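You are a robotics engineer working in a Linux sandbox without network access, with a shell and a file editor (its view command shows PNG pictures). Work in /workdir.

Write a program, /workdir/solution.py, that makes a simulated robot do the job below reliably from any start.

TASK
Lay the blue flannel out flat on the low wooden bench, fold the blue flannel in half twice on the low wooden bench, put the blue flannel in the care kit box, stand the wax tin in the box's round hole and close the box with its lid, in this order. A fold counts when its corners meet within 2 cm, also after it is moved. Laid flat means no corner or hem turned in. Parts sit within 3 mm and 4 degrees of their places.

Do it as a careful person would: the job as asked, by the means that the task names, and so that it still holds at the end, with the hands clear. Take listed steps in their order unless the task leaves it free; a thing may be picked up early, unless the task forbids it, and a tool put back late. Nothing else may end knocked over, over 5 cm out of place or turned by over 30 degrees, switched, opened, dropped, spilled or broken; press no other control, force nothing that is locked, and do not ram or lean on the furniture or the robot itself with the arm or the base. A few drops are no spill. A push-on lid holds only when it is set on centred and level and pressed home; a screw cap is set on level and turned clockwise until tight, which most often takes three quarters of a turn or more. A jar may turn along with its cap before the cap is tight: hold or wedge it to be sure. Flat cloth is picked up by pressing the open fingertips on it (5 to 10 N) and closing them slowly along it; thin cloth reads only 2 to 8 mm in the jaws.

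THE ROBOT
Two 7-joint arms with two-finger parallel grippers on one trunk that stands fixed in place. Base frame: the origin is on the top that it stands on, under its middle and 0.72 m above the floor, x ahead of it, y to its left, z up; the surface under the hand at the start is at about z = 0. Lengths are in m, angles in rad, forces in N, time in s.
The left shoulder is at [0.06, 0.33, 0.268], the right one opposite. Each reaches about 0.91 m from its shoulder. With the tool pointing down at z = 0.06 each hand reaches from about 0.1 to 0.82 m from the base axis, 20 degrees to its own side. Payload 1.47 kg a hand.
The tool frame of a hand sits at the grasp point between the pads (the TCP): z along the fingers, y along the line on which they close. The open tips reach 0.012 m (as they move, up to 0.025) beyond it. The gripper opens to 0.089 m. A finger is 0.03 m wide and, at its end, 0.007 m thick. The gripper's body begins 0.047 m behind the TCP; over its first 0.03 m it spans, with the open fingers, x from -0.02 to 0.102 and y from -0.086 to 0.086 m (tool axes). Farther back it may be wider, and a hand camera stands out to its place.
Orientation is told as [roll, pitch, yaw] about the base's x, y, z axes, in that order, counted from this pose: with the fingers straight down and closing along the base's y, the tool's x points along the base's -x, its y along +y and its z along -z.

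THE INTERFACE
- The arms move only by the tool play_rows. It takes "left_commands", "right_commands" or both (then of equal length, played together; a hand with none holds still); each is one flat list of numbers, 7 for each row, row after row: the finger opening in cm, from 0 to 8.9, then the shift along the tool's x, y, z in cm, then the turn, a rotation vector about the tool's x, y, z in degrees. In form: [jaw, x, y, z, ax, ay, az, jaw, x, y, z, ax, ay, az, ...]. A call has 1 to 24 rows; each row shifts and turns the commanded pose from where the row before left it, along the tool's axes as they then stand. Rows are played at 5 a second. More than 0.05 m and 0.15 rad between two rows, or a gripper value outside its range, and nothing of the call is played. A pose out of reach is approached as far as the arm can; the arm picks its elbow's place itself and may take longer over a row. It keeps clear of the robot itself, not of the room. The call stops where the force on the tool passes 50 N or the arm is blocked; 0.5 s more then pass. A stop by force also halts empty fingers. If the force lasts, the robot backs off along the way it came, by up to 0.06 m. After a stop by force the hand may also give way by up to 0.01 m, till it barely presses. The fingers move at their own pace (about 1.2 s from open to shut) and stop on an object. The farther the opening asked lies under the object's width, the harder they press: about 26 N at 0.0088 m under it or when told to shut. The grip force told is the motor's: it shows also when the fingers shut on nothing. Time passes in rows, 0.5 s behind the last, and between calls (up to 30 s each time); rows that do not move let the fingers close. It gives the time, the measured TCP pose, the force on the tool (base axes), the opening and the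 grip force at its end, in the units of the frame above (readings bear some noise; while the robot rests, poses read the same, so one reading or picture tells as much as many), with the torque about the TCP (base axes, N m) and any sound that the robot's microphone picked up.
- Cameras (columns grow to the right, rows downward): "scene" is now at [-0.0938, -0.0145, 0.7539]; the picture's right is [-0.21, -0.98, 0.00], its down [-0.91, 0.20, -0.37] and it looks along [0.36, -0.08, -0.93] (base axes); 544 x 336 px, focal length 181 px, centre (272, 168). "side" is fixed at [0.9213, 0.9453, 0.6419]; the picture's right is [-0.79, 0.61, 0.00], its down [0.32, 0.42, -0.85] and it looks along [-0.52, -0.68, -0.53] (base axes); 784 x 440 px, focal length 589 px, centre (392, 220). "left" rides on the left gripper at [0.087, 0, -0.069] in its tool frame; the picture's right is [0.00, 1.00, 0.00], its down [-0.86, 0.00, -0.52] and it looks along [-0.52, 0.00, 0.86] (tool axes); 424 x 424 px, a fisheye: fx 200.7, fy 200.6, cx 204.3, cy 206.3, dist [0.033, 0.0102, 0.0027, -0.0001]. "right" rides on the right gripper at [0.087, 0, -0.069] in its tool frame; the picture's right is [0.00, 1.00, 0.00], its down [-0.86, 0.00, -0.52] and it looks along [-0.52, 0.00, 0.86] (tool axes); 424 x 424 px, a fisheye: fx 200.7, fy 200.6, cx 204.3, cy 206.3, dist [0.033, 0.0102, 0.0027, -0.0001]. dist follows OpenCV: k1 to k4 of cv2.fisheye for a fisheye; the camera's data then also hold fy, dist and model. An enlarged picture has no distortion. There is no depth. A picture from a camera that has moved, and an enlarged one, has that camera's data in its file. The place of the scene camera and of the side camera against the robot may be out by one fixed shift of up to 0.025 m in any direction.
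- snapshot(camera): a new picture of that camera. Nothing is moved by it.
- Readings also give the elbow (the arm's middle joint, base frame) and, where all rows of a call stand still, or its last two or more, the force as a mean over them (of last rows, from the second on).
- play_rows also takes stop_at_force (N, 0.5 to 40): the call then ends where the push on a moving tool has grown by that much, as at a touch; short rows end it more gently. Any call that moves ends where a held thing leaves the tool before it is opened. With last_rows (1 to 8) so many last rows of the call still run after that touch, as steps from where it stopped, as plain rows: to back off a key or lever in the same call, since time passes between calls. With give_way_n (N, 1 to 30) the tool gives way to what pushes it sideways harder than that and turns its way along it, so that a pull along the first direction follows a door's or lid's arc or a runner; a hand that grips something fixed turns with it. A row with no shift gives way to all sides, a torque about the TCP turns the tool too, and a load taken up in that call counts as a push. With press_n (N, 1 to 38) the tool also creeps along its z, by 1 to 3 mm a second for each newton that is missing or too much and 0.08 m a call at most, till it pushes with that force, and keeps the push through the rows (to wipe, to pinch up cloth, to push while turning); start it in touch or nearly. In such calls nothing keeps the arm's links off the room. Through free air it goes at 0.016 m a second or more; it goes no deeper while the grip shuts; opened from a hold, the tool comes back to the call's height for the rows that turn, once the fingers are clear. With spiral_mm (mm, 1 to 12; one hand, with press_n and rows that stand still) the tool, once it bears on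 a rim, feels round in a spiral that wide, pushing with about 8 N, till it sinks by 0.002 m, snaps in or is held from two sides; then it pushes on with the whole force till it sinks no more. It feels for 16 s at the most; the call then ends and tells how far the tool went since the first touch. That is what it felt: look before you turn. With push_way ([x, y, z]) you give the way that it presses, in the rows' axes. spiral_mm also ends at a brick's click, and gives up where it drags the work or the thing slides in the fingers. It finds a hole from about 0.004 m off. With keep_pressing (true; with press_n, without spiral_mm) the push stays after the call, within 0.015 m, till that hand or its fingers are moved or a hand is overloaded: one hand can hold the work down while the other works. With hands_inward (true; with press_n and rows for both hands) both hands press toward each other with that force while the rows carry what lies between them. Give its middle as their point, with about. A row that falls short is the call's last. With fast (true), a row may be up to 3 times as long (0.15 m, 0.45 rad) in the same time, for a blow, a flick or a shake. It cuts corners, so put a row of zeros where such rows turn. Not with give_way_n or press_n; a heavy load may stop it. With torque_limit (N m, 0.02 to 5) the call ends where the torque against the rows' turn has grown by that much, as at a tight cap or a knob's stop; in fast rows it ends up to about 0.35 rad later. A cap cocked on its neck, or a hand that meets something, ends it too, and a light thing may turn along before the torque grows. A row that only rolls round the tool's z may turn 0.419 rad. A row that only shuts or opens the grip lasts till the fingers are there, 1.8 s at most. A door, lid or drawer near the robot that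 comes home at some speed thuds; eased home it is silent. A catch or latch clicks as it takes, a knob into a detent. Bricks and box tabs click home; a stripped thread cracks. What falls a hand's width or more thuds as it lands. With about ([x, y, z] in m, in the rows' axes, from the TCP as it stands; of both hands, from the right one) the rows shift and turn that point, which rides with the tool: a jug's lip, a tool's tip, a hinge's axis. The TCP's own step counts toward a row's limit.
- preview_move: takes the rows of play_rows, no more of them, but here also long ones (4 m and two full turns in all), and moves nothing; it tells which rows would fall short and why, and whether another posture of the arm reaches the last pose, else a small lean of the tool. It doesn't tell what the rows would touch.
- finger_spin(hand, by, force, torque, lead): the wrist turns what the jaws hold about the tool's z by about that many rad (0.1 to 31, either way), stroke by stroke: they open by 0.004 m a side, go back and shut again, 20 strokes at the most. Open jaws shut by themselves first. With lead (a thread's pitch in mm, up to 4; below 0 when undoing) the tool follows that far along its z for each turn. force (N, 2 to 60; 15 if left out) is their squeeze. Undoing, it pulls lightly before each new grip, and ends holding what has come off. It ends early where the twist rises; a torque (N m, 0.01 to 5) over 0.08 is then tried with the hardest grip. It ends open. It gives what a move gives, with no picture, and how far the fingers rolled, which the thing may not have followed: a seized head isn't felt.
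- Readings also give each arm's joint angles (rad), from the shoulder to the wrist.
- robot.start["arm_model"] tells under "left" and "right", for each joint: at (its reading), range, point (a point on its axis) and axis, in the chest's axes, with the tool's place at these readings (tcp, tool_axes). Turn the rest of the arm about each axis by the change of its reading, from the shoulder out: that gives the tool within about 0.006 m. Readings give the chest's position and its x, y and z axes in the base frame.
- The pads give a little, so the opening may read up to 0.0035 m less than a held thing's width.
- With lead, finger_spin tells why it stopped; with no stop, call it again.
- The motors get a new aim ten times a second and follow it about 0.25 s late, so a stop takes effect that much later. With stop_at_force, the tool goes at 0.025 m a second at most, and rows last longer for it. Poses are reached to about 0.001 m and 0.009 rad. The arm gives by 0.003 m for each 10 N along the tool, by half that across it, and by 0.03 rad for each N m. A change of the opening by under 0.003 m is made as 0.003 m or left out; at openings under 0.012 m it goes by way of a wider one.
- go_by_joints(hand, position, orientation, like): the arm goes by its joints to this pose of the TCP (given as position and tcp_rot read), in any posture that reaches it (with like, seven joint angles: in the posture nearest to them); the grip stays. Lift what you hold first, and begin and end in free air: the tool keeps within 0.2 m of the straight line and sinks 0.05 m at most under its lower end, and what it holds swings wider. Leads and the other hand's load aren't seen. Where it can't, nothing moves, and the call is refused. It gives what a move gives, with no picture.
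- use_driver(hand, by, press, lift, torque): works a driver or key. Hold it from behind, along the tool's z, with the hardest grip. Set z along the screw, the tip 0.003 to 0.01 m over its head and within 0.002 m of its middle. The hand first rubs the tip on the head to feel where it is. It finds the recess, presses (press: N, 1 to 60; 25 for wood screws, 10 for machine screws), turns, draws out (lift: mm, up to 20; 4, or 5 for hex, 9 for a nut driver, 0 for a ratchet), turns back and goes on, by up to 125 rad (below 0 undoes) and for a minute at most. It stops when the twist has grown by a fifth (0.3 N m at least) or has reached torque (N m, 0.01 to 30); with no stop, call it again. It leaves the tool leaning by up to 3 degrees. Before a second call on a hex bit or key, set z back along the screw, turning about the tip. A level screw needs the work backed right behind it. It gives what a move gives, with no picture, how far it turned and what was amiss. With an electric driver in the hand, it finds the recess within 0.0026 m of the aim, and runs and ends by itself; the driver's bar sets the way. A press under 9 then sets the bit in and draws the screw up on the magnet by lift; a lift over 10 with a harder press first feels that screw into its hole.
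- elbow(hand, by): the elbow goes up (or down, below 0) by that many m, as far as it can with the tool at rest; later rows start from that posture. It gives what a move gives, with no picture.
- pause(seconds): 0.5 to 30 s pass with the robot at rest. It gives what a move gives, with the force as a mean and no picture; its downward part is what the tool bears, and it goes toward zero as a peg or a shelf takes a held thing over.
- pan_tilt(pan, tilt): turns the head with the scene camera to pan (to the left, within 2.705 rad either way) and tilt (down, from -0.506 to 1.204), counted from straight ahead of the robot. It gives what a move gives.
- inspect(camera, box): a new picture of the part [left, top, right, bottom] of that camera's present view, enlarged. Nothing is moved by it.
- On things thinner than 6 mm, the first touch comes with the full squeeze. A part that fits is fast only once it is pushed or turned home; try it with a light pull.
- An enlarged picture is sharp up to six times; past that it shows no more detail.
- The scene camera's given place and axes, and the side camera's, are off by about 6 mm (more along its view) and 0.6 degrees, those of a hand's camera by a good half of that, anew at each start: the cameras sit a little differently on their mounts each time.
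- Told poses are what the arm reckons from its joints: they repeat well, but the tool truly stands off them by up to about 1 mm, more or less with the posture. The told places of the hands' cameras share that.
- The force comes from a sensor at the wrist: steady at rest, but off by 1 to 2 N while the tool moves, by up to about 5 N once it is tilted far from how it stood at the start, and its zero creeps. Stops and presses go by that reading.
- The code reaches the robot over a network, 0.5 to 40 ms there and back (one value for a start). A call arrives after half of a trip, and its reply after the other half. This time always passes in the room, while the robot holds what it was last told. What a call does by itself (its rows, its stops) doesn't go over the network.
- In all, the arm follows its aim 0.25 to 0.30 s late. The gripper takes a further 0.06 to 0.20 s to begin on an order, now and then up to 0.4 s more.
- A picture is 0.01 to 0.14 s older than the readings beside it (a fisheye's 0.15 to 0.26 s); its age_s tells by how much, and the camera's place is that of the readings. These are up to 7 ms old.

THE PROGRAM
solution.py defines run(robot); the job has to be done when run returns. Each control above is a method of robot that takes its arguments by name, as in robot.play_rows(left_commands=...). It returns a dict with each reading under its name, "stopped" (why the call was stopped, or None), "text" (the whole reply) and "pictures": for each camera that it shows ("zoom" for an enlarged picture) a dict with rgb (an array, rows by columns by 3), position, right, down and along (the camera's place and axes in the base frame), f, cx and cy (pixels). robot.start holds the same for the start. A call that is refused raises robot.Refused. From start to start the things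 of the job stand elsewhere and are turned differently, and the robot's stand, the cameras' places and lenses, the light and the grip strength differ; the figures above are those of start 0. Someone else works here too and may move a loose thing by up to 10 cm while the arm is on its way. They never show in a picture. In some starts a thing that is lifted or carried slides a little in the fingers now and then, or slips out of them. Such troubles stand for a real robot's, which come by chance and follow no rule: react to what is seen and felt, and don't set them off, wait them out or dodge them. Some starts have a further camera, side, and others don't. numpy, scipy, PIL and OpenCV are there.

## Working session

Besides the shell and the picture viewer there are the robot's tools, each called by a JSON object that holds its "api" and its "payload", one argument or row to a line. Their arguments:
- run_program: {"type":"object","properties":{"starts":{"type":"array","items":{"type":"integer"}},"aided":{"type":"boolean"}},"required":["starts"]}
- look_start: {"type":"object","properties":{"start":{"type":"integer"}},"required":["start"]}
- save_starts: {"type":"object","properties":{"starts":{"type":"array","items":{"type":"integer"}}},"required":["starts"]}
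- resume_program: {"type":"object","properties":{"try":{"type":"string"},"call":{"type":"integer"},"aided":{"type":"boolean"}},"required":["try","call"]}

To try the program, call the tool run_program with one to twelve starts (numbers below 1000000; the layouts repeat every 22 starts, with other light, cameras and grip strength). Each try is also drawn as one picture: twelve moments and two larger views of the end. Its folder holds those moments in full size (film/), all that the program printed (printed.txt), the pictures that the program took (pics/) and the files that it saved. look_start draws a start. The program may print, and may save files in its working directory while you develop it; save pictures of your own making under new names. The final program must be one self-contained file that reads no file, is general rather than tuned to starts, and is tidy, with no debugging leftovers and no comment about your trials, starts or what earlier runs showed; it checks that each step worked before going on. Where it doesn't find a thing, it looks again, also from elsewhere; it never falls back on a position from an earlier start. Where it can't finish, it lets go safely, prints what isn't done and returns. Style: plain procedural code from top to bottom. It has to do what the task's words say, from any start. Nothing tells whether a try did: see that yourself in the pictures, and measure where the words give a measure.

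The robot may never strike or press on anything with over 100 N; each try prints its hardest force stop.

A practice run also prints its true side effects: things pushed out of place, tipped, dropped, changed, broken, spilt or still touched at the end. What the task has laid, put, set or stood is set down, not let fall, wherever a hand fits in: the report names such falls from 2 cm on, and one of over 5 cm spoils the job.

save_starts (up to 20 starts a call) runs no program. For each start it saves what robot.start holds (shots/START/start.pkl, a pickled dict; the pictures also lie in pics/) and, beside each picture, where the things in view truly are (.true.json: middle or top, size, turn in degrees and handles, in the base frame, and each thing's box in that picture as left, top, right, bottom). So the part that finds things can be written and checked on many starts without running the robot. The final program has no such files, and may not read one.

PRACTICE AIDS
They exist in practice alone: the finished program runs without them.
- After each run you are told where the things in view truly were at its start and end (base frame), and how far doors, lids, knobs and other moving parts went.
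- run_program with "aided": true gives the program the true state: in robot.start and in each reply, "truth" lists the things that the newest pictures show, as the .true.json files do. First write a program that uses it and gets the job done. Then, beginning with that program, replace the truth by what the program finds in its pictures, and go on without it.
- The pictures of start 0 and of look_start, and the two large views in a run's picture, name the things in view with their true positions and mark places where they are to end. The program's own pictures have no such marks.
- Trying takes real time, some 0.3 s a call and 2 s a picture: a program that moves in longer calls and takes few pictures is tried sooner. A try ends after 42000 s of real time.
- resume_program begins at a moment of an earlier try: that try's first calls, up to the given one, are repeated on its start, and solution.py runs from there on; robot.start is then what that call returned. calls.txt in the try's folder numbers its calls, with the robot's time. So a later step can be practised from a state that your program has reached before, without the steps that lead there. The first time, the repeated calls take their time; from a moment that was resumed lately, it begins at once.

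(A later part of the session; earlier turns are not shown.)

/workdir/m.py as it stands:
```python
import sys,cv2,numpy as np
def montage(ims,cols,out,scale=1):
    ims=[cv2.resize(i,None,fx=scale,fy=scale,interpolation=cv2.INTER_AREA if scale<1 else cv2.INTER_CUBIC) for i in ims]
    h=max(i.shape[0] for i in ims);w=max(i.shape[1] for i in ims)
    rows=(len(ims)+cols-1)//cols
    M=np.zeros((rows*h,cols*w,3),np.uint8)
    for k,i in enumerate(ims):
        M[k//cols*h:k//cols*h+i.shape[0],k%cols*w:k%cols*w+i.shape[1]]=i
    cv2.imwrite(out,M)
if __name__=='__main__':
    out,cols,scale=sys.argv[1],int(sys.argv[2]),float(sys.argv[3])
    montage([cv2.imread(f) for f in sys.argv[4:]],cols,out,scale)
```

```bash
cd /workdir; cat src/devlog.py src/l5.py src/state.py build.py mkresume.py; cat seq.py
```

```text
import pickle, time, traceback
np.set_printoptions(precision=4, suppress=True, linewidth=200)
EVENTS = []
TAG = [""]
SIDECAM = {}
T0 = time.time()

def log(*a):
    with open("log.txt", "a") as f:
        print(f"[{ROBOT.get('clock', 0):6.1f} {time.time() - T0:5.0f}]", *a, file=f)

def note_picture(pic):
    EVENTS.append({"tag": TAG[0], "camera": pic["camera"], "position": pic["position"], "cx": pic["cx"], "clock": ROBOT["clock"], "truth": ROBOT.get("truth"),
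                   "mount": {k: v.copy() for k, v in MOUNT.items()}, "pose": {h: measured(h) for h in HANDS}})
    pickle.dump(EVENTS, open("events.pkl", "wb"))

def truth(name):
    for e in [ROBOT] + EVENTS[::-1] + [ROBOT["robot"].start]:
        for t in e.get("truth") or []:
            if t["name"] == name:
                return t

def show(tag, *hands):
    for h in hands or HANDS:
        log(tag, h, measured(h), "F", ROBOT[h + "_wrist_force"], "w", ROBOT[h + "_grip_width"], ROBOT[h + "_grasp_force"], "q", ROBOT[h + "_joint angles"])

def spy(tag, point, size=0.2):
    start = SIDECAM or ROBOT["robot"].start["pictures"]
    if "side" not in start:
        return
    TAG[0] = tag
    pic = start["side"]
    u, v = project(pic, point)
    r = size * pic["f"] / np.linalg.norm(point - pic["position"])
    box = np.clip([u - r, v - r * 0.56, u + r, v + r * 0.56], 0, [784, 440, 784, 440])
    if box[2] - box[0] > 20 and box[3] - box[1] > 10:
        picture("side", box)
    t = truth("blue flannel")
    log(tag, "true", t["own_corners"], t["top_z"], t["lies_open"])

STAT = []
V = {}

def check(name, place, share):
    t = truth({"box": "care kit box", "lid": "maple box lid", "tin": "red wax tin"}[name])
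    if t:
        log("check", name, TAG[0], "share %.2f" % share, "err mm", ((place[:2] - t["centre"][:2]) * 1000).round(1), "deg", np.degrees(wrap(place[2] - np.radians(t["yaw"]), np.pi)).round(1) * (name != "tin"),
            "z", place[3].round(4), place[4:], "true", t["centre"], t["tilt"])

def cloth_stat(shown, view):
    t = truth("blue flannel")
    text = "\n %.0fs s%s a%.2f" % (ROBOT["clock"], shown, view["area"] / SIDE**2)
    if t:
        oc = np.array(t["own_corners"])
        d = np.sort(np.linalg.norm(oc[:, None] - oc[None], axis=-1)[np.triu_indices(4, 1)])
        log("seen", shown, "true", t["own_corners"], t["lies_open"], t["top_z"])
        d = (d * 1000).round().astype(int)
        if d[0] > 240: text += " D%.0f/%.0f" % (1000 * (np.linalg.norm(oc[0] - oc[2]) - np.linalg.norm(oc[1] - oc[3])), 1000 * skew(view) * (1 if corner_name(corners_of(view)[0]) in "02" else -1))
        text += " %s o%.2f z%.0f" % (d[-1:] if d[-1] < 120 else d[:2] if d[1] < 120 else d[:4], t["lies_open"], t["top_z"] * 1000)
    STAT.append(text + ":")

def note_bite(hands):
    for hand in hands:
        show("bite", hand)
    STAT.append("/".join("%s%.1f" % (hand[0], width(hand) * 1000) for hand in hands))

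def corner_name(point):
    t = truth("blue flannel")
    if not t:
        return "?"
    d = np.linalg.norm(np.array(t["own_corners"])[:, :2] - point, axis=1)
    return str(d.argmin()) if d.min() < 0.012 else "x"

def note_corners(corners):
    log("corners", [(corner_name(c["point"]), c["point"], round(c["doubt"], 1)) for c in corners])

def note_pair(corners, first, held):
    STAT.append("pair(%s)" % " ".join(h[0] + corner_name(corners[h]["point"]) + "*" * (h == first) for h in HANDS) + "drag%.0f" % (1000 * np.linalg.norm(held[:2] - corners[first]["grip"][:2])))

def note_trouble(trouble):
    log(traceback.format_exc())
    STAT.append("!! " + str(trouble).replace("the commanded pose", "|").split("|")[0][:90])

def note_call(name):
    if name not in ("snapshot", "inspect"):
        with open("moves.txt", "a") as f:
            print("%.1f" % ROBOT["clock"], name, *[x for h in HANDS for x in (h[0], measured(h)[:4].round(3), np.round(ROBOT[h + "_joint angles"], 2), ROBOT[h + "_grip_width"], ROBOT[h + "_grasp_force"])], file=f)

def note_gather(grips, hem_hand=None):
    TAG[0] = "gathered"
    for hand in HANDS:
        show("gathered", hand); log("torque", ROBOT[hand + "_torque"])
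    picture(hem_hand or "left", (130, 200, 290, 360))
    t = truth("blue flannel")
    if t:
        a, b = grips["left"][:2], grips["right"][:2]
        oc = np.array(t["own_corners"])
        STAT.append("sym" + ",".join("%.0f" % (1000 * v) for v in cross(unit(a - b), oc[:, :2] - a)))

def note_stack(view, expected):
    if expected < 1 or not squarely(view) or view["area"] > 0.6 * SIDE**2 or "creases" not in AT:
        return
    corners = corners_of(view)
    order = np.argsort(corners @ np.sum(AT["creases"], 0))[:1 if len(AT["creases"]) == 2 else 2]
    boxed = point_gaps(AT["flannel"], footprint("box")) < 0
    for k in order:
        out = unit(unit(corners[k] - corners[k - 1]) + unit(corners[k] - corners[k - 3]))
        at = corners[k] - 0.012 * out
        yaw = best_turn("left", pose(at, 0.1, angle_of(-out), 0), 2 * np.pi)[3]
        for tag, height, ahead in (("stack above", 0.19, 0.0), ("stack aslant", 0.155, 0.11))[len(AT["creases"]) == 1:2 - boxed]:
            TAG[0] = "stack plain"
            try:
                pic = look_down(at, height, yaw, ahead=ahead)
            except Trouble:
                continue
            TAG[0] = tag
            enlarged(pic, np.c_[rectangle(at, 0, (0.06, 0.06)), np.full(4, 0.005)])

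def fold_necked(view):
    crease, hem = (edge_toward(view, sign * AT["creases"][0], V["u"] * left_of(AT["creases"][0]))[0] for sign in (1, -1))
    middle, across = (crease + hem) / 2, unit(hem - crease)
    hem_hand = "left" if second_room(middle, across) > second_room(middle, -across) else "right"
    ends = {hem_hand: hem, other(hem_hand): crease}
    grips = side_by_side(ends, unit(ends["left"] - ends["right"]))
    lean = V["lean"]
    grips[other(hem_hand)][6] = V["crease"]
    flat = changed(grips[hem_hand], xy=hem + (0.015 - V["over"]) * across, z=0.008, jaw=V["open"], toward=V["lean0"] * across)
    grips[hem_hand] = changed(flat, xy=hem + (0.015 * np.cos(lean) - V["depth"]) * across, z=0.0025 + 0.015 * np.sin(lean), toward=lean * across)
    thick, tip, hang = 0.0034, V["tip"], (SIDE - V["open"]) / 2
    landing = ((hang + 0.08, hang + 0.029, 0), (hang - 0.01, hang - 0.015, 0.3 * tip), (0.025, 0.019 + thick, tip), (0, 0.008 + thick, tip))
    middle, way, turn = landing_place(grips, landing, before_box)
    pivot, crease, paths = (grips["left"][:2] + grips["right"][:2]) / 2, middle + (CREASE - (V["open"] - 0.045) / 2) * way, {}
    for hand, grip in grips.items():
        higher = (0.015 * np.sin(lean) - 0.0037) * (hand == hem_hand)
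        down = [tipped(changed(carried(grip, pivot, crease - behind * way, turn), z=z + higher, jaw=0), way, t) for behind, z, t in landing]
        top = changed(grip, z=down[0][2], jaw=0)
        paths[hand] = np.array([flat if hand == hem_hand else grip, grip, top, carried(top, pivot, (pivot + crease - landing[0][0] * way) / 2, turn / 2)] + down)
    paths = best_turns(paths)
    if paths is None:
        raise Trouble("the hands have no room to fold")
    log("fold paths", paths, way_gap(paths["left"], paths["right"]))
    STAT.append("way%.0f turn%.0f" % (np.degrees(angle_of(way)), np.degrees(turn)))
    travel({hand: changed(path[0], z=0.1) for hand, path in paths.items()})
    grips = {hand: path[0] for hand, path in paths.items()}
    come_down({hand: with_opening(grip, grip[6]) for hand, grip in grips.items()})
    level = levelled(grips)
    rows = round(V["open"] / 0.01)
    squeeze({hand: [with_opening(grip, jaw) for jaw in (*np.linspace(grip[6], 0.013, rows), 0)] for hand, grip in level.items()}, 7)
    note_gather(grips, hem_hand)
    if width(hem_hand) > 0.0075:
        spy("fold ridge", np.r_[hem, 0.02], 0.1)
        neck = changed(paths[hem_hand][1], jaw=V["gap"])
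        must(move({hem_hand: [changed(measured(hem_hand), z=0.005), changed(measured(hem_hand), z=0.006, jaw=V["gap"]), neck]}, turn=0.1))
        must(move({hem_hand: changed(neck, jaw=0)}, rest=2))
        for _ in range(2):
            if ROBOT[hem_hand + "_grasp_force"] < 15:
                call("pause", seconds=0.6)
        note_bite(HANDS)
        note_gather(grips, hem_hand)
    else:
        paths[hem_hand] = np.array([changed(tipped(p, -spun(across, t), lean), z=p[2] - (0.015 * np.sin(lean) - 0.001)) for p, t in zip(paths[hem_hand], (0, 0, 0, turn / 2, turn, turn, turn, turn))])
        log(paths[hem_hand])
    spy("fold pinched", np.r_[hem, 0.02], 0.1)
    AT["flannel"], AT["creases"] = middle, [spun(AT["creases"][0], turn), way]
    must(move({hand: path[2:5] for hand, path in paths.items()}, step=0.025, rest=2))
    note_bite(paths)
    TAG[0] = "gathered"; picture(hem_hand, (110, 150, 310, 350))
    spy("fold top", np.mean([path[4][:3] for path in paths.values()], 0) - [0, 0, 0.06], 0.18)
    must(move({hand: path[5:] for hand, path in paths.items()}, step=0.02))
    spy("fold landed", np.r_[middle, 0.01], 0.15)
    leave_crease(HANDS, way, V["open"] / 2 + 0.013, 0.006, 0.036)
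    spy("fold left", np.r_[middle, 0.01], 0.15)


def run(robot):
    restore(robot)
    V.update({"open": 0.07, "crease": 0.065, "gap": 0.018, "over": 0.012, "depth": 0.008, "lean": 0.35, "lean0": 0.0, "tip": 0.55, "u": 0, "box": 0, "inside": 0.032})
    V.update(XVAR)
    try:
        view = see_flannel(0.33)
        fold_necked(view)
        if type(robot).__name__ == "Mock": robot.cloth = rectangle(AT["flannel"], angle_of(AT["creases"][0]), (0.148, 0.148))
        view = see_flannel(0.26); cloth_stat(folds_shown(view), view)
        if V["box"]:
            into_box(view)
            view = see_flannel(0.26); cloth_stat(folds_shown(view), view)
    except Trouble as e:
        note_trouble(e); free_hands()
    log("STAT", *STAT)
    print(*STAT, "real", round(time.time() - T0))
def restore(robot):
    ROBOT.update(robot.start, robot=robot)
    ROBOT["bench pictures"] = []
    JAW.update({h: (0 if ROBOT[h + "_grasp_force"] > 5 else width(h)) for h in HANDS})
    MOUNT.update({k: np.array(v) for k, v in {'left': [0.00283, -0.00138, -0.00228, 0.00392, -0.00035, 0.00125], 'right': [0.0, 0.0, 0.0, 0.0, 0.0, 0.0]}.items()})
    AT.update(box=np.array([0.686, 0.254] + [np.radians(45.0), RIM, 0, 0]), lid=np.array([0.215, -0.185] + [np.radians(138.0), LID_TOP, 0, 0]), tin=np.array([0.112, -0.02] + [0, TIN_TOP, 0, 0]), flannel=np.array([0.402, 0.098]))
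    BENCH[:] = [5.0161, 4.7735, 4.4613]
    AT["creases"] = [heading(np.radians(-52))]
    if type(robot).__name__ != "Mock": SIDECAM["side"] = {k: np.array(v) for k, v in {'position': [1.3127, -0.3746, 0.3526], 'right': [0.4056, 0.914, 0.0], 'down': [0.1938, -0.086, -0.9773], 'along': [-0.8933, 0.3964, -0.2121], 'f': 556.2, 'cx': 392.0, 'cy': 220.0}.items()}
    if type(robot).__name__ == "Mock": robot.cloth = rectangle(AT["flannel"], angle_of(AT["creases"][0]), (0.148, 0.296)); robot.box[:2] = AT["box"][:2]; robot.lid[:3] = AT["lid"][:3]
import sys,pickle,ast
main=sys.argv[1]; starts=[int(a) for a in sys.argv[2:]]
import os
parts=['head','devlog','vis','clothvis','motion','rigid','plan','find','clothact','rigidact']+(['state'] if main[0]=='l' else [])+[main]
s='\n'.join(open(f'/workdir/src/{p}.py').read() for p in parts)
s=s.replace('XORDER',str([pickle.load(open(f'/workdir/shots/{i}/start.pkl','rb'))['left_position'] for i in starts]))
s=s.replace('XVAR',os.environ.get('VAR','{}'))
ast.parse(s); open('/workdir/solution.py','w').write(s)
"""mkresume.py NNN_S clock : writes src/state.py with what the program knew at the last picture before that clock"""
exec(open('/workdir/dev.py').read())
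import re
d='runs/'+sys.argv[1].replace('_','_start'); t=float(sys.argv[2])
ev=[e for e in events(d) if e['clock']<=t]; e=ev[-1]
def tr(name):
    for x in ev[::-1]:
        r=etruth(x,name)
        if r: return r
box,lid,tin,cl=(tr(n) for n in('care kit box','maple box lid','red wax tin','blue flannel'))
calls=[l.split() for l in open(d+'/calls.txt') if re.match(r'\d+ ',l)]
n=[c for c in calls if float(c[1])<=e['clock']+0.051][-1]
print('call',n,e['tag'],e['clock'])
side=glob.glob(d+'/pics/000_side.json')
s='def restore(robot):\n    ROBOT.update(robot.start, robot=robot)\n    ROBOT["bench pictures"] = []\n    JAW.update({h: (0 if ROBOT[h + "_grasp_force"] > 5 else width(h)) for h in HANDS})\n'
s+='    MOUNT.update({k: np.array(v) for k, v in %r.items()})\n'%{k:v.round(5).tolist() for k,v in e['mount'].items()}
s+='    AT.update(box=np.array(%r + [np.radians(%r), RIM, 0, 0]), lid=np.array(%r + [np.radians(%r), LID_TOP, 0, 0]), tin=np.array(%r + [0, TIN_TOP, 0, 0]), flannel=np.array(%r))\n'%(box['centre'][:2],box['yaw'],lid['centre'][:2],lid['yaw'],tin['centre'][:2],cl['centre'][:2])
learn_bench([evpic(x) for x in ev[:3]])
s+='    BENCH[:] = %r\n'%BENCH.round(4).tolist()
ways=re.findall(r'way(-?\d+)',open(d+'/log.txt').read().split('STAT')[-1])
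s+='    AT["creases"] = [heading(np.radians(%s))]\n'%(ways[0] if ways else 0)
if side:
    p=json.load(open(side[0])); s+='    if type(robot).__name__ != "Mock": SIDECAM["side"] = {k: np.array(v) for k, v in %r.items()}\n'%{k:p[k] for k in('position','right','down','along','f','cx','cy')}
s+='    if type(robot).__name__ == "Mock": robot.cloth = rectangle(AT["flannel"], angle_of(AT["creases"][0]), (0.148, 0.296)); robot.box[:2] = AT["box"][:2]; robot.lid[:3] = AT["lid"][:3]\n'
open('src/state.py','w').write(s); print(s)
"""seq.py rundir t0 t1 tagregex cols height : montage of pictures in a time window"""
exec(open('/workdir/dev.py').read())
import re
ims=[]
for spec in sys.argv[4:]:
    d,t0,t1=spec.split(':'); d='runs/'+d.replace('_','_start')
    for e in events(d):
        if float(t0)<=e['clock']<=float(t1) and re.fullmatch(sys.argv[1],e['tag']):
            im=cv2.imread(e['file']); im=(255*(im/255.)**0.55).astype(np.uint8) if e['tag']=='gathered' else im; H=int(sys.argv[3])
            if e['camera']=='side' and im.shape[1]>im.shape[0]*1.4: c=(im.shape[1]-int(im.shape[0]*1.4))//2; im=im[:,c:im.shape[1]-c]
            im=cv2.resize(im,(int(im.shape[1]*H/im.shape[0]),H),interpolation=cv2.INTER_AREA); ims.append(label(im,'%s %.0f %s'%(d[14:],e['clock'],e['tag'])))
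n=int(sys.argv[2]); rows=[np.hstack(ims[k:k+n]) for k in range(0,len(ims),n)]; W=max(r.shape[1] for r in rows)
cv2.imwrite('/tmp/a.png',np.vstack([np.pad(r,((0,0),(0,W-r.shape[1]),(0,0))) for r in rows])); print(len(ims))
```

```bash
cd /workdir; cat st.sh f2err.py; ./st.sh 038 900 2>/dev/null | head -150
```

```text
#!/bin/bash
# usage: st.sh NNN [width]
for d in $(ls -d runs/$1_start* | sort -t t -k3 -n); do echo "== ${d#*_}"; sed -n '/STAT/,$p' $d/log.txt | grep -v '^ *$' | grep -v STAT | sed 's/sNone/s-/; s/!! the flannel would not lie as it should/LIMIT/; s/drag0 / /g; s/pair//g' | cut -c1-${2:-230}; done
# signed corner places after second folds: f2err.py NNN...
exec(open('/workdir/dev.py').read())
import re,ast
for r in sys.argv[1:]:
 for d in sorted(glob.glob(f'runs/{r}_start*'),key=lambda d:int(d.split('start')[1])):
    prev=None; way=None; V=''
    for l in open(d+'/log.txt'):
        if "'bias2'" in l: V=re.search(r"'bias2': [\d.]+",l)[0]
        m=re.search(r'landing \[.*\] way (-?\d+)',l)
        if m: way=heading(np.radians(float(m[1])))
        if 'shape' in l: shape=l.split('shape')[1].strip()
        m=re.search(r'(seen \w+|fold landed|box landed|scoop lifted) true (\[\[.*\]\])',l)
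        if not m: continue
        oc=np.array(ast.literal_eval(m[2]))
        if np.linalg.norm(oc[:,None]-oc[None],axis=-1).max()<.07 and way is not None:
            q=oc[:,:2]-oc[:,:2].mean(0)
            w=way if oc[:,0].mean()<.55 else heading(np.pi/4)
            print(d[5:],V[9:],l[1:7],m[1][:11].ljust(11),' '.join('%d:(%3.0f %3.0f z%2.0f)'%(k,-1000*q[k]@w,1000*q[k]@left_of(w),1000*oc[k,2]) for k in range(4)),'max %.0f'%(1000*np.linalg.norm(oc[:,None]-oc[None],axis=-1).max()), shape[-32:] if 'seen' in m[1] else '')
== start4
 28s s- a0.30 [101 109] o0.30 z57: (l2* r3) l2.3 r2.9 span275 
 92s s- a0.97 D13/16 [266 282 286 294] o0.97 z15: hem276 lx:39/rx:39 
 112s s- a1.00 D6/7 [278 292 293 294] o0.99 z12: hem301 lx:25/rx:25 
 133s s- a1.00 D8/8 [288 292 294 294] o0.99 z8: hem286 lx:33/rx:33 
 154s s0 a1.00 D13/12 [292 293 295 296] o0.99 z8: diag 13 in45 pull8.3 
 174s s0 a1.00 D-5/-4 [294 295 296 297] o0.99 z6: way-55 turn-7 tip0.35 l2.3/r2.9 sym-130,-131,131,131 l2.3/r2.9 
 220s s1 a0.52 [3 5] o0.51 z8: hem l way13 turn-22 tip0.55 
   g70 l12.5/r7.5 sym117,-126,-122,120 
   g80 l4.9/r6.4 sym106,-121,-118,109 l4.9/r6.4 
 293s s2 a0.27 [31] o0.26 z27: l6.7 l6.4 l6.7 
 328s s2 a0.26 [28] o0.26 z34: @334
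 l51.9 held x0.4 z-13.0 s0.74/0.95 touch0.2 top36.2 tin off2.4 @376
 lid z11.1 t0.9 l0.0 !! the fingers missed lid z10.9 t0.5 l24.1 held x1.7 z-1.0 a-0.2 s0.94 touch2.8 spiral-3.0 lid z48.6 t0.3 top47.7 pressed47.7 @468
== start5
 29s s- a0.28 [ 76 111] o0.28 z54: (l2* r3) l2.9 r2.9 span264 
 100s s- a0.95 D24/19 [276 278 289 289] o0.95 z16: hem277 lx:39/rx:39 
 123s s- a0.98 D3/12 [271 288 290 296] o0.97 z15: hem298 lx:26/rx:26 
 145s s- a0.97 D-4/4 [261 292 292 294] o0.97 z15: hem277 lx:39/rx:39 
 165s s- a0.98 D-8/1 [274 288 295 296] o0.97 z16: hem296 l1:5/r0:28 
 185s s- a0.98 D-8/0 [276 290 295 296] o0.98 z19: hem279 l2:38/r1:5 
 206s s- a0.97 D-13/-1 [268 291 295 297] o0.97 z15: (l1* r0) l2.9 r2.9 span275 
 276s s- a0.97 D11/7 [274 286 291 294] o0.96 z15: hem274 lx:41/rx:34 
 297s s- a0.96 D24/8 [268 284 289 294] o0.96 z15: hem284 lx:35/rx:35 
 317s s- a0.97 D30/18 [260 293 295 296] o0.97 z15: hem274 l2:7/rx:41 
 340s s- a0.97 D29/18 [267 289 295 295] o0.96 z15: hem286 lx:34/rx:34 
 360s s0 a1.00 D11/10 [286 294 297 298] o0.99 z10: diag 13 in45 pull8.5 
 380s s0 a0.97 D-10/-11 [287 291 293 296] o0.98 z9: diag 20 in45 pull5.1 
 401s s0 a0.98 D-6/-7 [289 290 296 296] o0.99 z9: way-157 turn67 tip0.35 l2.9/r2.9 sym-130,-131,128,129 l2.9/r2.9 LIMIT
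== start12
 31s s- a0.34 [102 114] o0.34 z51: (l2 r3*) r2.9 l2.0 span250 
 104s s0 a0.99 D18/17 [284 286 289 290] o0.97 z13: hem289 lx:32/rx:32 
 127s s0 a0.99 D21/20 [286 291 292 295] o0.98 z8: hem288 lx:32/r0:21 
 148s s0 a1.00 D14/13 [291 293 294 296] o0.99 z8: diag 13 in45 pull7.5 
 172s s0 a1.02 D0/-1 [295 295 296 297] o1.00 z7: way-60 turn-7 tip0.35 l2.9/r2.9 sym-131,-132,129,130 l2.9/r2.9 
 211s s1 a0.53 [2 3] o0.51 z11: hem l way8 turn-22 tip0.55 
   g70 l4.0/r3.6 sym121,-119,-120,115 l4.0/r3.6 
 260s s- a0.28 [28] o0.27 z28: shake l2.3 
 286s s- a0.47 [ 73 103] o0.46 z28: (lx* rx) l4.3 r3.2 span280 
 342s s- a0.67 [ 45 193 237 239] o0.64 z20: (l0* r1) l2.9 r3.6 span238 
 404s s- a0.84 [234 254 257 283] o0.83 z31: hem252 lx:54/rx:14 LIMIT
== start13
 27s s- a0.29 [ 97 117] o0.28 z55: (l2* r3) l2.0 r3.2 span250 
 94s s- a0.86 [225 274 282 294] o0.85 z27: hem227 lx:69/rx:69 
 118s s0 a1.01 D17/15 [289 291 295 296] o1.00 z10: hem288 l3:0/rx:32 
 139s s0 a1.00 D15/13 [288 292 292 298] o0.99 z7: diag 13 in45 pull8.5 
 158s s0 a1.00 D-1/-2 [291 291 295 295] o0.98 z7: way-56 turn-15 tip0.35 l2.9/r2.9 sym-130,-129,130,129 l2.9/r2.9 
 197s s1 a0.52 [2 7] o0.51 z11: hem l way11 turn-22 tip0.55 
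   g45 l4.4/r2.3 sym132,-133,-132,131 
   g70 l4.4/r6.0 sym117,-116,-116,115 l4.4/r3.2 
 267s s2 a0.27 [15] o0.26 z26: l2.3 l2.3 l2.0 
 302s s2 a0.27 [18] o0.27 z30: @307
 l50.8 held x1.4 z-13.0 s1.09/0.96 touch9.4 spiral0.3 top36.4 tin off0.2 @352
 lid z11.3 t0.5 l24.1 held x1.1 z0.3 a0.1 s0.96 touch-0.5 lid z49.0 t0.2 top47.3 pressed47.3 @398
== start14
 27s s- a0.34 [104 117] o0.34 z57: (l2* rx)drag214 l2.3 (lx* r3) r2.3 span275 
 100s s- a0.97 D16/12 [275 281 290 291] o0.95 z15: hem279 lx:38/rx:38 
 121s s- a0.99 D2/6 [274 291 292 296] o0.98 z18: hem289 l3:0/r0:32 
 141s s- a0.99 D9/7 [280 288 291 296] o0.98 z10: hem280 lx:37/rx:37 
 161s s0 a1.00 D6/4 [288 290 295 297] o1.00 z9: diag 13 in45 pull6.7 
 180s s0 a0.98 D-7/-9 [285 288 293 293] o0.97 z10: way-48 turn0 tip0.35 l2.3/r2.7 sym-127,-128,128,131 l2.3/r2.7 
 221s s1 a0.52 [2 5] o0.51 z11: hem l way5 turn-38 tip0.55 
   g70 l12.5/r3.4 sym119,-123,-118,120 
   g80 l4.9/r10.6 sym108,-126,-118,107 l4.9/r9.9 
 299s s- a0.29 [28] o0.28 z21: shake l4.6 
 329s s- a0.25 [47 57] o0.25 z54: (lx* r2)drag59 l3.0 (lx* r2) r2.3 span220 
 402s s- a0.37 [ 61 113] o0.36 z42: (lx rx*)drag155 r11.8 !! no second corner can be taken LIMIT
== start15
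 30s s- a0.29 [ 81 108] o0.29 z58: (l2* rx)drag216 l3.2 (lx* r3) r2.8 span250 
 108s s- a0.60 [112 212 223 255] o0.59 z43: (lx r0*)drag68 r2.8 (lx rx*) l3.7 span238 
 181s s- a0.72 [152 214 217 251] o0.66 z57: shake l8.7 
 214s s- a0.30 [63 67] o0.29 z48: (lx r1*)drag161 r6.4 !! no second corner can be taken 
 300s s- a0.29 [63 67] o0.29 z48: (lx* rx)drag209 l3.2 (lx* r1) r3.7 span285 
 393s s- a0.32 [118 121 136 195] o0.32 z32: shake l3.9 LIMIT
== start16
 28s s- a0.25 [ 89 118] o0.25 z54: (l2* r3)drag47 l9.3 (l2* r3) r10.5 slip (l2 r3*) l3.9 span264 
 141s s- a0.40 [71 93] o0.41 z31: (l2* r3) l7.5 r8.1 span275 
 210s s- a0.41 [ 73 145 206 254] o0.41 z27: shake l8.1 
 237s s- a0.38 [ 90 104] o0.37 z40: !! no corner can be taken 
 267s s- a0.38 [ 90 104] o0.37 z40: !! no corner can be taken 
 297s s- a0.38 [ 90 104] o0.37 z40: shake l0.0 !! the fingers caught nothing 
 340s s- a0.39 [ 88 106] o0.38 z35: (lx* rx) l3.3 r3.3 span238 LIMIT
== start17
 26s s- a0.31 [ 89 103] o0.30 z50: (l2* r3)drag31 l2.3 r6.3 span238 
 86s s- a0.87 [237 258 263 293] o0.85 z26: hem242 lx:60/rx:60 
 108s s0 a1.01 D34/18 [275 281 290 296] o0.98 z28: refused hem289 l2:32/r3:26 
 133s s0 a1.02 D13/4 [290 292 295 296] o1.00 z12: diag 13 in45 pull6.8 
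 153s s0 a1.01 D2/-6 [291 292 295 296] o1.00 z12: way-47 turn0 tip0.35 l4.3/r2.6 sym-132,-129,125,129 l2.6/r2.6 
 192s s- a0.52 [ 5 16] o0.50 z18: (l2* r3) l5.0 r2.3 span275 
 258s s- a0.47 [ 10 134 137 168] o0.46 z39: shake l3.3 
 291s s- a0.36 [18 87] o0.36 z31: (lx rx*)drag92 r3.3 (lx rx*) l4.0 span285 
 363s s- a0.34 [13 36] o0.33 z24: (lx* r0) l4.0 r2.6 span220 LIMIT
== start18
 30s s- a0.30 [ 83 107] o0.30 z64: (l2* r3) l2.5 r4.0 span238 
 90s s- a0.91 D29/32 [256 269 281 290] o0.90 z18: hem257 lx:51/rx:51 
 112s s- a0.99 D26/30 [276 289 291 296] o0.97 z12: hem291 lx:30/rx:30 
 134s s0 a1.00 D13/14 [292 292 294 295] o0.99 z9: diag 13 in45 pull8.2 
 154s s0 a1.01 D3/3 [294 294 295 297] o1.00 z8: way-58 turn-15 tip0.35 l2.8/r2.8 sym-131,-132,129,129 l2.8/r2.8 
 192s s1 a0.52 [5 6] o0.51 z10: hem l way10 turn-22 tip0.55 
   g70 l4.7/r3.7 sym121,-120,-119,114 l4.7/r3.1 
 249s s- a0.30 [56] o0.29 z20: shake l0.0 !! the fingers caught nothing 
 296s s- a0.29 [54] o0.29 z20: (lx* rx)drag116 l8.7 !! no second corner can be taken 
 360s s- a0.31 [66] o0.30 z20: (lx* r0)drag78 l2.5 (lx* rx) r0.0 (lx* rx) r1.2 (lx* rx) r4.0 span220 LIMIT
== start19
 30s s- a0.29 [ 79 113] o0.30 z62: (l2* r3) l2.7 r2.7 span270 
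 99s s- a0.97 D22/14 [273 285 287 288] o0.95 z16: hem277 lx:39/rx:39 
 121s s- a1.00 D13/7 [279 286 290 295] o0.99 z12: hem292 l3:0/r0:30 
 142s s- a1.00 D18/11 [281 285 291 296] o0.98 z12: hem283 lx:35/rx:35 
 164s s0 a1.00 D22/13 [287 289 290 297] o0.98 z12: diag 13 in45 pull8.8 
 183s s0 a1.01 D6/-2 [289 292 294 297] o1.00 z12: way-54 turn-7 tip0.35 l2.7/r2.7 sym-131,-131,131,127 l2.7/r2.7 
 222s s1 a0.52 [ 5 14] o0.51 z13: hem l way13 turn-22 tip0.55 
   g45 l4.4/r3.2 sym131,-133,-132,124 l4.0/r3.2 
 274s s2 a0.27 [20] o0.27 z19: l8.0 l4.4 l4.4 
 308s s2 a0.26 [22] o0.25 z26: @314
 l51.7 !! stopped in row 7 (left hand): the held thing left the tool;  l50.8 held x2.1 z-13.0 s1.05/1.05 touch0.1 top36.5 tin off0.8 @393
 lid z11.6 t0.6 l23.9 held x0.8 z0.5 a-0.2 s0.94 touch0.2 lid z49.1 t0.4 top47.4 pressed47.4 @438
== start20
 29s s- a0.32 [ 69 104] o0.32 z66: (l2* rx)drag216 l2.5 (lx* r3) r2.5 span258 
 106s s- a0.95 D28/18 [272 277 284 294] o0.95 z19: hem273 lx:41/rx:32 
 127s s0 a1.00 D21/9 [284 287 288 296] o0.98 z13: hem295 l1:5/r0:22 
 148s s- a1.00 D19/10 [284 288 289 296] o1.00 z13: hem290 lx:31/r1:0 
 171s s0 a1.00 D21/10 [285 289 291 294] o0.99 z14: diag 13 in45 pull8.8 
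 193s s- a0.99 D2/-6 [285 288 292 296] o0.98 z13: hem294 lx:0/rx:29 
 213s s- a0.99 D5/-5 [284 290 290 298] o0.98 z13: hem290 lx:31/rx:31 
 236s s0 a1.00 D9/-0 [285 287 295 298] o0.99 z13: diag 13 in45 pull5.3 
 255s s- a1.00 D7/-1 [286 289 295 297] o1.00 z13: (l1* r0) l2.5 r2.5 span275 
 311s s- a0.99 D16/9 [285 285 287 297] o0.99 z13: hem284 lx:35/rx:35 
 332s s0 a1.00 D11/8 [289 295 296 298] o0.99 z9: hem286 lx:33/rx:33 
 353s s0 a1.01 D3/-0 [292 294 294 298] o1.00 z10: diag 13 in45 pull5.3 
 374s s0 a1.01 D-1/-5 [293 293 294 299] o1.00 z10: way-157 turn-23 tip0.35 l2.8/r2.8 sym131,-133,-130,127 l2.8/r2.8 
 418s s1 a0.52 [3 9] o0.52 z10: hem l way106 turn-7 tip0.55 
   g70 l3.9/r4.5 sym-117,-114,114,119 l3.9/r4.5 
 461s s2 a0.28 [16] o0.27 z21: l10.9 l10.1 l9.5 LIMIT
== start21
 30s s- a0.28 [ 68 113] o0.28 z51: (l2* r3) l2.4 r6.5 span270 
 92s s- a0.96 D16/19 [273 281 285 292] o0.95 z16: hem276 lx:39/rx:39 
 113s s0 a1.00 D11/14 [289 290 292 294] o0.99 z12: hem290 l3:0/r0:31 
 134s s- a0.99 D13/12 [286 286 291 297] o0.98 z9: hem284 l3:0/r0:34 
 154s s0 a0.99 D11/12 [286 286 290 297] o0.99 z9: diag 13 in45 pull7.4 
 175s s0 a1.00 D1/2 [287 288 295 297] o0.99 z10: way-58 turn-7 tip0.35 l2.9/r3.2 sym-119,-129,127,136 l2.9/r2.9 
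 214s s- a0.54 [16 35] o0.54 z15: (l2* r3) l2.4 r10.8 span270 
 284s s- a0.99 D-0/2 [275 291 293 294] o0.98 z12: hem275 lx:40/rx:40 
 305s s- a1.02 D5/7 [293 295 297 298] o1.00 z8: hem294 lx:29/rx:29 
 326s s- a1.02 D2/1 [295 296 297 297] o1.00 z6: hem294 lx:29/rx:29 
 347s s- a1.01 D5/5 [293 295 296 297] o1.00 z6: hem297 lx:27/rx:27 
 368s s0 a1.01 D5/6 [294 296 297 298] o1.00 z5: diag 13 in45 pull5.3 
 389s s0 a1.02 D-2/-1 [294 297 297 298] o1.00 z6: way-56 turn-15 tip0.35 l2.9/r2.9 sym-132,-131,130,131 l2.9/r2.9 
 428s s1 a0.52 [4 4] o0.51 z12: hem l way11 turn-22 tip0.55 
   g45 l3.2/r3.2 sym133,-131,-131,132 
   g70 l4.8/r4.3 sym111,-117,-118,107 l4.3/r4.3 LIMIT
```

```bash
cd /workdir; cat dev.py; python3 f2err.py 038 037 033; python3 seq.py 'stack above|stack aslant' 6 300 038_4:200:340 038_13:190:310 038_19:210:320 038_20:400:480
```

```text
import glob,json,sys,pickle,os,time
from m import montage
for _f in ('head','vis','clothvis','motion','rigid','plan'):
    if os.path.exists(f'/workdir/src/{_f}.py'): exec(open(f'/workdir/src/{_f}.py').read())
np.set_printoptions(precision=4,suppress=True,linewidth=170)
def log(*a): print(*a)
def loadpic(f,camera=None):
    p=json.load(open(f.replace('.png','.json')))
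    for k in('position','right','down','along'):p[k]=np.array(p[k])
    p['rgb']=cv2.imread(f)[...,::-1].copy()
    p['camera']=camera or f.split('_')[-1][:-4]
    return p
def load(i):
    s=pickle.load(open(f'/workdir/shots/{i}/start.pkl','rb'));th={}
    for f in glob.glob(f'/workdir/shots/{i}/pics/*.true.json'):
        for t in json.load(open(f))['things']: th[t['name']]=t
    for k,p in s['pictures'].items(): p['camera']=k
    return s,th
def events(d):
    ev=pickle.load(open(glob.glob(d+'/**/events.pkl',recursive=True)[0],'rb'))
    fs=[f for f in sorted(glob.glob(d+'/pics/*.png')) if not os.path.basename(f).startswith('000_')]
    fs=fs[-len(ev):] if len(fs)>len(ev) else fs
    for e,f in zip(ev,fs): e['file']=f
    return ev
def evpic(e):
    MOUNT.update(e['mount']); return loadpic(e['file'],e['camera'])
def etruth(e,name):
    for t in e['truth'] or []:
        if t['name']==name: return t
def disp(im): return np.ascontiguousarray(np.clip(im,0,255).astype(np.uint8)[::-1,::-1,::-1])
def dpx(c,half,P,cell=0.001): return (int(round((c[1]+half-P[1])/cell-.5)),int(round((c[0]+half-P[0])/cell-.5)))
def label(im,t):
    im=np.ascontiguousarray(im); cv2.putText(im,t,(3,16),0,.55,(0,0,0),3); cv2.putText(im,t,(3,16),0,.55,(255,255,255),1); return im
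038_start4 0.0  282.4 fold landed 0:( -2   7 z 2) 1:( 14 -15 z 2) 2:(-11   4 z 1) 3:( -1   4 z 5) max 31 
038_start4 0.0  292.8 seen 2      0:( -1   7 z 1) 1:( 13 -16 z 2) 2:(-11   4 z 1) 3:( -2   5 z 5) max 31 518] rect 0.157 0.164 gap 0.0119
038_start4 0.0  316.9 scoop lifte 0:( -5   7 z 2) 1:( 17 -15 z 2) 2:( -8   3 z 1) 3:( -4   5 z 5) max 31 
038_start4 0.0  322.1 box landed  0:( -8   4 z 8) 1:( 17  -9 z 8) 2:( -4   6 z 6) 3:( -6  -1 z12) max 28 
038_start4 0.0  328.5 seen 2      0:( -7   5 z 8) 1:( 17 -10 z 8) 2:( -4   5 z 6) 3:( -5  -0 z12) max 28 632] rect 0.152 0.164 gap 0.0085
038_start12 0.0  250.4 fold landed 0:( 13 -10 z 1) 1:( -3  -2 z 2) 2:(-10   7 z 1) 3:( -0   4 z 2) max 28 
038_start12 0.0  260.5 seen None   0:( 13 -10 z 1) 1:( -2  -1 z 3) 2:(-10   7 z 1) 3:( -1   3 z 4) max 28 587] rect 0.160 0.165 gap 0.0158
038_start13 0.0  255.7 fold landed 0:(  4  -1 z 3) 1:(  2  -1 z 1) 2:( -9   6 z 1) 3:(  2  -3 z 7) max 15 
038_start13 0.0  267.4 seen 2      0:(  4  -0 z 3) 1:(  2  -2 z 1) 2:( -8   5 z 1) 3:(  2  -4 z 7) max 15 554] rect 0.155 0.156 gap 0.0076
038_start13 0.0  289.9 scoop lifte 0:(  5  -2 z 3) 1:(  3  -2 z 2) 2:( -7   5 z 1) 3:( -1  -2 z 7) max 14 
038_start13 0.0  295.0 box landed  0:(  9  -3 z 7) 1:(  6   0 z 7) 2:( -8   5 z 6) 3:( -7  -3 z13) max 18 
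038_start13 0.0  301.6 seen 2      0:(  8  -3 z 7) 1:(  6  -1 z 7) 2:( -8   6 z 6) 3:( -6  -3 z13) max 18 603] rect 0.151 0.161 gap 0.0071
038_start14 0.0  288.8 fold landed 0:( -2   2 z 3) 1:( 14  -8 z 2) 2:( -8   9 z 2) 3:( -3  -3 z 7) max 28 
038_start14 0.0  299.1 seen None   0:( -2   2 z 3) 1:( 13  -8 z 2) 2:( -8   9 z 2) 3:( -3  -3 z 8) max 28 672] rect 0.162 0.167 gap 0.0130
038_start18 0.0  239.6 fold landed 0:( 19 -23 z 1) 1:(-10  16 z11) 2:(-13  22 z 6) 3:(  4 -15 z 8) max 55 
038_start18 0.0  249.2 seen None   0:( 19 -23 z 1) 1:(-10  16 z11) 2:(-13  22 z 6) 3:(  4 -15 z 8) max 56 894] rect 0.163 0.189 gap 0.0036
038_start18 0.0  296.3 seen None   0:( 19 -22 z 1) 1:( -9  16 z11) 2:(-13  21 z 6) 3:(  3 -15 z 5) max 54 847] rect 0.161 0.186 gap 0.0016
038_start18 0.0  360.4 seen None   0:( 11 -33 z 3) 1:(  0  26 z10) 2:( -2  32 z 5) 3:(-10 -26 z 6) max 66 031] rect 0.168 0.203 gap 0.0014
038_start19 0.0  264.0 fold landed 0:(  6   2 z 3) 1:(  5  -3 z 1) 2:( -6   5 z 2) 3:( -4  -5 z19) max 20 
038_start19 0.0  273.8 seen 2      0:(  6   2 z 3) 1:(  5  -2 z 1) 2:( -7   5 z 2) 3:( -4  -4 z19) max 20 559] rect 0.156 0.157 gap 0.0055
038_start19 0.0  297.1 scoop lifte 0:(  6   1 z 3) 1:(  4  -2 z 2) 2:( -6   6 z 2) 3:( -4  -4 z19) max 20 
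038_start19 0.0  302.1 box landed  0:(  3   1 z10) 1:(  2  -0 z 8) 2:(  1   5 z 7) 3:( -6  -7 z24) max 22 
038_start19 0.0  308.4 seen 2      0:(  3   1 z 9) 1:(  2  -1 z 8) 2:(  0   6 z 7) 3:( -6  -6 z24) max 22 505] rect 0.152 0.154 gap 0.0050
038_start20 0.0  446.4 fold landed 0:(  5  -3 z 8) 1:( -3  -4 z 9) 2:( -5  -2 z 3) 3:(  4   9 z 7) max 16 
038_start20 0.0  461.4 seen 2      0:(  5  -3 z 8) 1:( -3  -4 z 9) 2:( -5  -2 z 3) 3:(  4   9 z 7) max 16 568] rect 0.155 0.158 gap 0.0019
038_start20 0.0  479.1 scoop lifte 0:(  7  -3 z10) 1:(-12  -5 z 6) 2:( -2  -3 z 4) 3:(  7  11 z 9) max 25 
038_start20 0.0  485.4 box landed  0:(  6  -1 z20) 1:(-14  -1 z13) 2:(  1  -4 z 9) 3:(  8   6 z14) max 23 
038_start21 0.0  487.3 fold landed 0:(  1   3 z 2) 1:(  2  -3 z 1) 2:( -7   0 z 1) 3:(  4  -0 z 2) max 11 
037_start3 0.005  365.8 fold landed 0:(  2  -4 z 6) 1:( 13   1 z 3) 2:(  7   8 z 1) 3:(-22  -5 z23) max 40 
037_start3 0.005  376.5 seen None   0:(  1  -3 z 6) 1:( 13   1 z 3) 2:(  7   8 z 1) 3:(-21  -6 z23) max 40 656] rect 0.160 0.167 gap 0.0063
037_start4 0.002  203.7 fold landed 0:( 14  -5 z 1) 1:( -2   1 z 5) 2:(-12   6 z 4) 3:( -0  -1 z 9) max 28 
037_start4 0.002  214.1 seen 2      0:( 14  -5 z 1) 1:( -2   1 z 5) 2:(-12   6 z 4) 3:(  0  -1 z 8) max 28 629] rect 0.158 0.162 gap 0.0083
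037_start4 0.002  229.2 scoop lifte 0:( 14  -6 z 3) 1:( -2   0 z 6) 2:(-10   6 z 4) 3:( -3   0 z 8) max 27 
037_start4 0.002  234.6 box landed  0:( 11  -6 z 9) 1:(  2   5 z12) 2:( -3   8 z11) 3:(-10  -7 z13) max 22 
037_start4 0.002  240.6 seen 2      0:( 11  -6 z 9) 1:(  1   4 z12) 2:( -3   7 z11) 3:( -9  -5 z13) max 21 606] rect 0.155 0.159 gap 0.0101
037_start5 0.005  246.8 fold landed 0:( -3  -3 z 6) 1:(  9   4 z 4) 2:( -1   9 z 4) 3:( -5  -9 z11) max 20 
037_start5 0.005  256.7 seen 2      0:( -3  -3 z 6) 1:(  9   4 z 5) 2:( -1   9 z 4) 3:( -5  -9 z11) max 19 583] rect 0.156 0.161 gap 0.0106
037_start5 0.005  273.3 scoop lifte 0:( -6  -3 z 6) 1:(  9   5 z 5) 2:(  4   7 z 3) 3:( -7  -9 z11) max 23 
037_start5 0.005  278.1 box landed  0:(-12  -1 z10) 1:( 11   4 z11) 2:( 11   4 z 7) 3:(-10  -8 z15) max 26 
037_start5 0.005  284.8 seen 2      0:(-11  -0 z11) 1:( 10   3 z11) 2:( 10   5 z 7) 3:( -9  -8 z15) max 25 624] rect 0.155 0.162 gap 0.0043
037_start7 0.005  244.9 fold landed 0:(  2  -7 z 4) 1:(  8   1 z 3) 2:(  3   6 z 1) 3:(-13   0 z 7) max 21 
037_start7 0.005  254.3 seen 2      0:(  3  -7 z 5) 1:(  7   1 z 3) 2:(  3   6 z 1) 3:(-12   0 z 7) max 20 601] rect 0.157 0.161 gap 0.0066
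037_start7 0.005  268.1 scoop lifte 0:( -2  -5 z 4) 1:( 12   1 z 3) 2:(  9   6 z 1) 3:(-20  -2 z 7) max 33 
037_start7 0.005  273.4 box landed  0:( -7  -4 z 9) 1:( 16  -0 z 8) 2:( 14   5 z 6) 3:(-23  -1 z13) max 39 
037_start7 0.005  281.1 seen None   0:( -8  -4 z 9) 1:( 16   0 z 8) 2:( 14   4 z 6) 3:(-22  -1 z12) max 38 657] rect 0.153 0.166 gap 0.0035
037_start10 0.002  343.1 fold landed 0:( 12  -6 z 1) 1:( -3   1 z 2) 2:( -9   7 z 2) 3:( -0  -2 z 7) max 26 
037_start10 0.002  352.2 seen 2      0:( 13  -6 z 1) 1:( -3   1 z 2) 2:( -9   7 z 2) 3:( -0  -2 z 7) max 26 632] rect 0.158 0.162 gap 0.0110
037_start10 0.002  369.3 scoop lifte 0:( 14  -6 z 1) 1:( -2   1 z 3) 2:( -8   8 z 3) 3:( -3  -3 z 7) max 26 
037_start10 0.002  374.6 box landed  0:( 10  -4 z10) 1:( -2   2 z 8) 2:( -2   5 z 6) 3:( -6  -3 z13) max 17 
037_start10 0.002  380.7 seen 2      0:( 10  -4 z10) 1:( -2   2 z 8) 2:( -2   5 z 6) 3:( -6  -3 z12) max 16 624] rect 0.151 0.160 gap 0.0075
037_start11 0.005  276.7 fold landed 0:(  2  -1 z 6) 1:( 10  -6 z 5) 2:(  6   2 z 3) 3:(-18   5 z 6) max 30 
037_start11 0.005  287.4 seen 2      0:(  2  -1 z 6) 1:(  9  -7 z 5) 2:(  6   3 z 3) 3:(-17   6 z 6) max 29 614] rect 0.156 0.160 gap 0.0052
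037_start11 0.005  301.1 scoop lifte 0:( -3   1 z 5) 1:( 15  -7 z 6) 2:( 11   1 z 3) 3:(-23   5 z 7) max 40 
037_start11 0.005  306.3 box landed  0:( -8   2 z10) 1:( 17  -8 z14) 2:( 16   1 z10) 3:(-25   5 z12) max 44 
037_start11 0.005  312.6 seen 2      0:( -8   2 z10) 1:( 18  -8 z13) 2:( 16   1 z10) 3:(-26   4 z12) max 45 614] rect 0.155 0.162 gap 0.0026
033_start6   248.4 fold landed 0:(  6   2 z 7) 1:(  4  -5 z 5) 2:( -5  -0 z 5) 3:( -5   3 z 9) max 13 
033_start6   257.8 seen 2      0:(  6   3 z 7) 1:(  4  -6 z 5) 2:( -5   0 z 4) 3:( -5   3 z 9) max 13 59 ] rect 0.153 0.160 gap 0.0030
033_start6   275.0 scoop lifte 0:(  6   2 z 7) 1:(  4  -6 z 5) 2:( -3   0 z 5) 3:( -8   3 z 8) max 15 
033_start6   280.4 box landed  0:(  7   2 z13) 1:(  2  -2 z10) 2:( -1   4 z10) 3:( -8  -3 z14) max 16 
033_start6   287.6 seen 2      0:(  6   2 z13) 1:(  3  -3 z10) 2:( -1   4 z10) 3:( -8  -2 z14) max 15 533] rect 0.149 0.154 gap 0.0025
19
```

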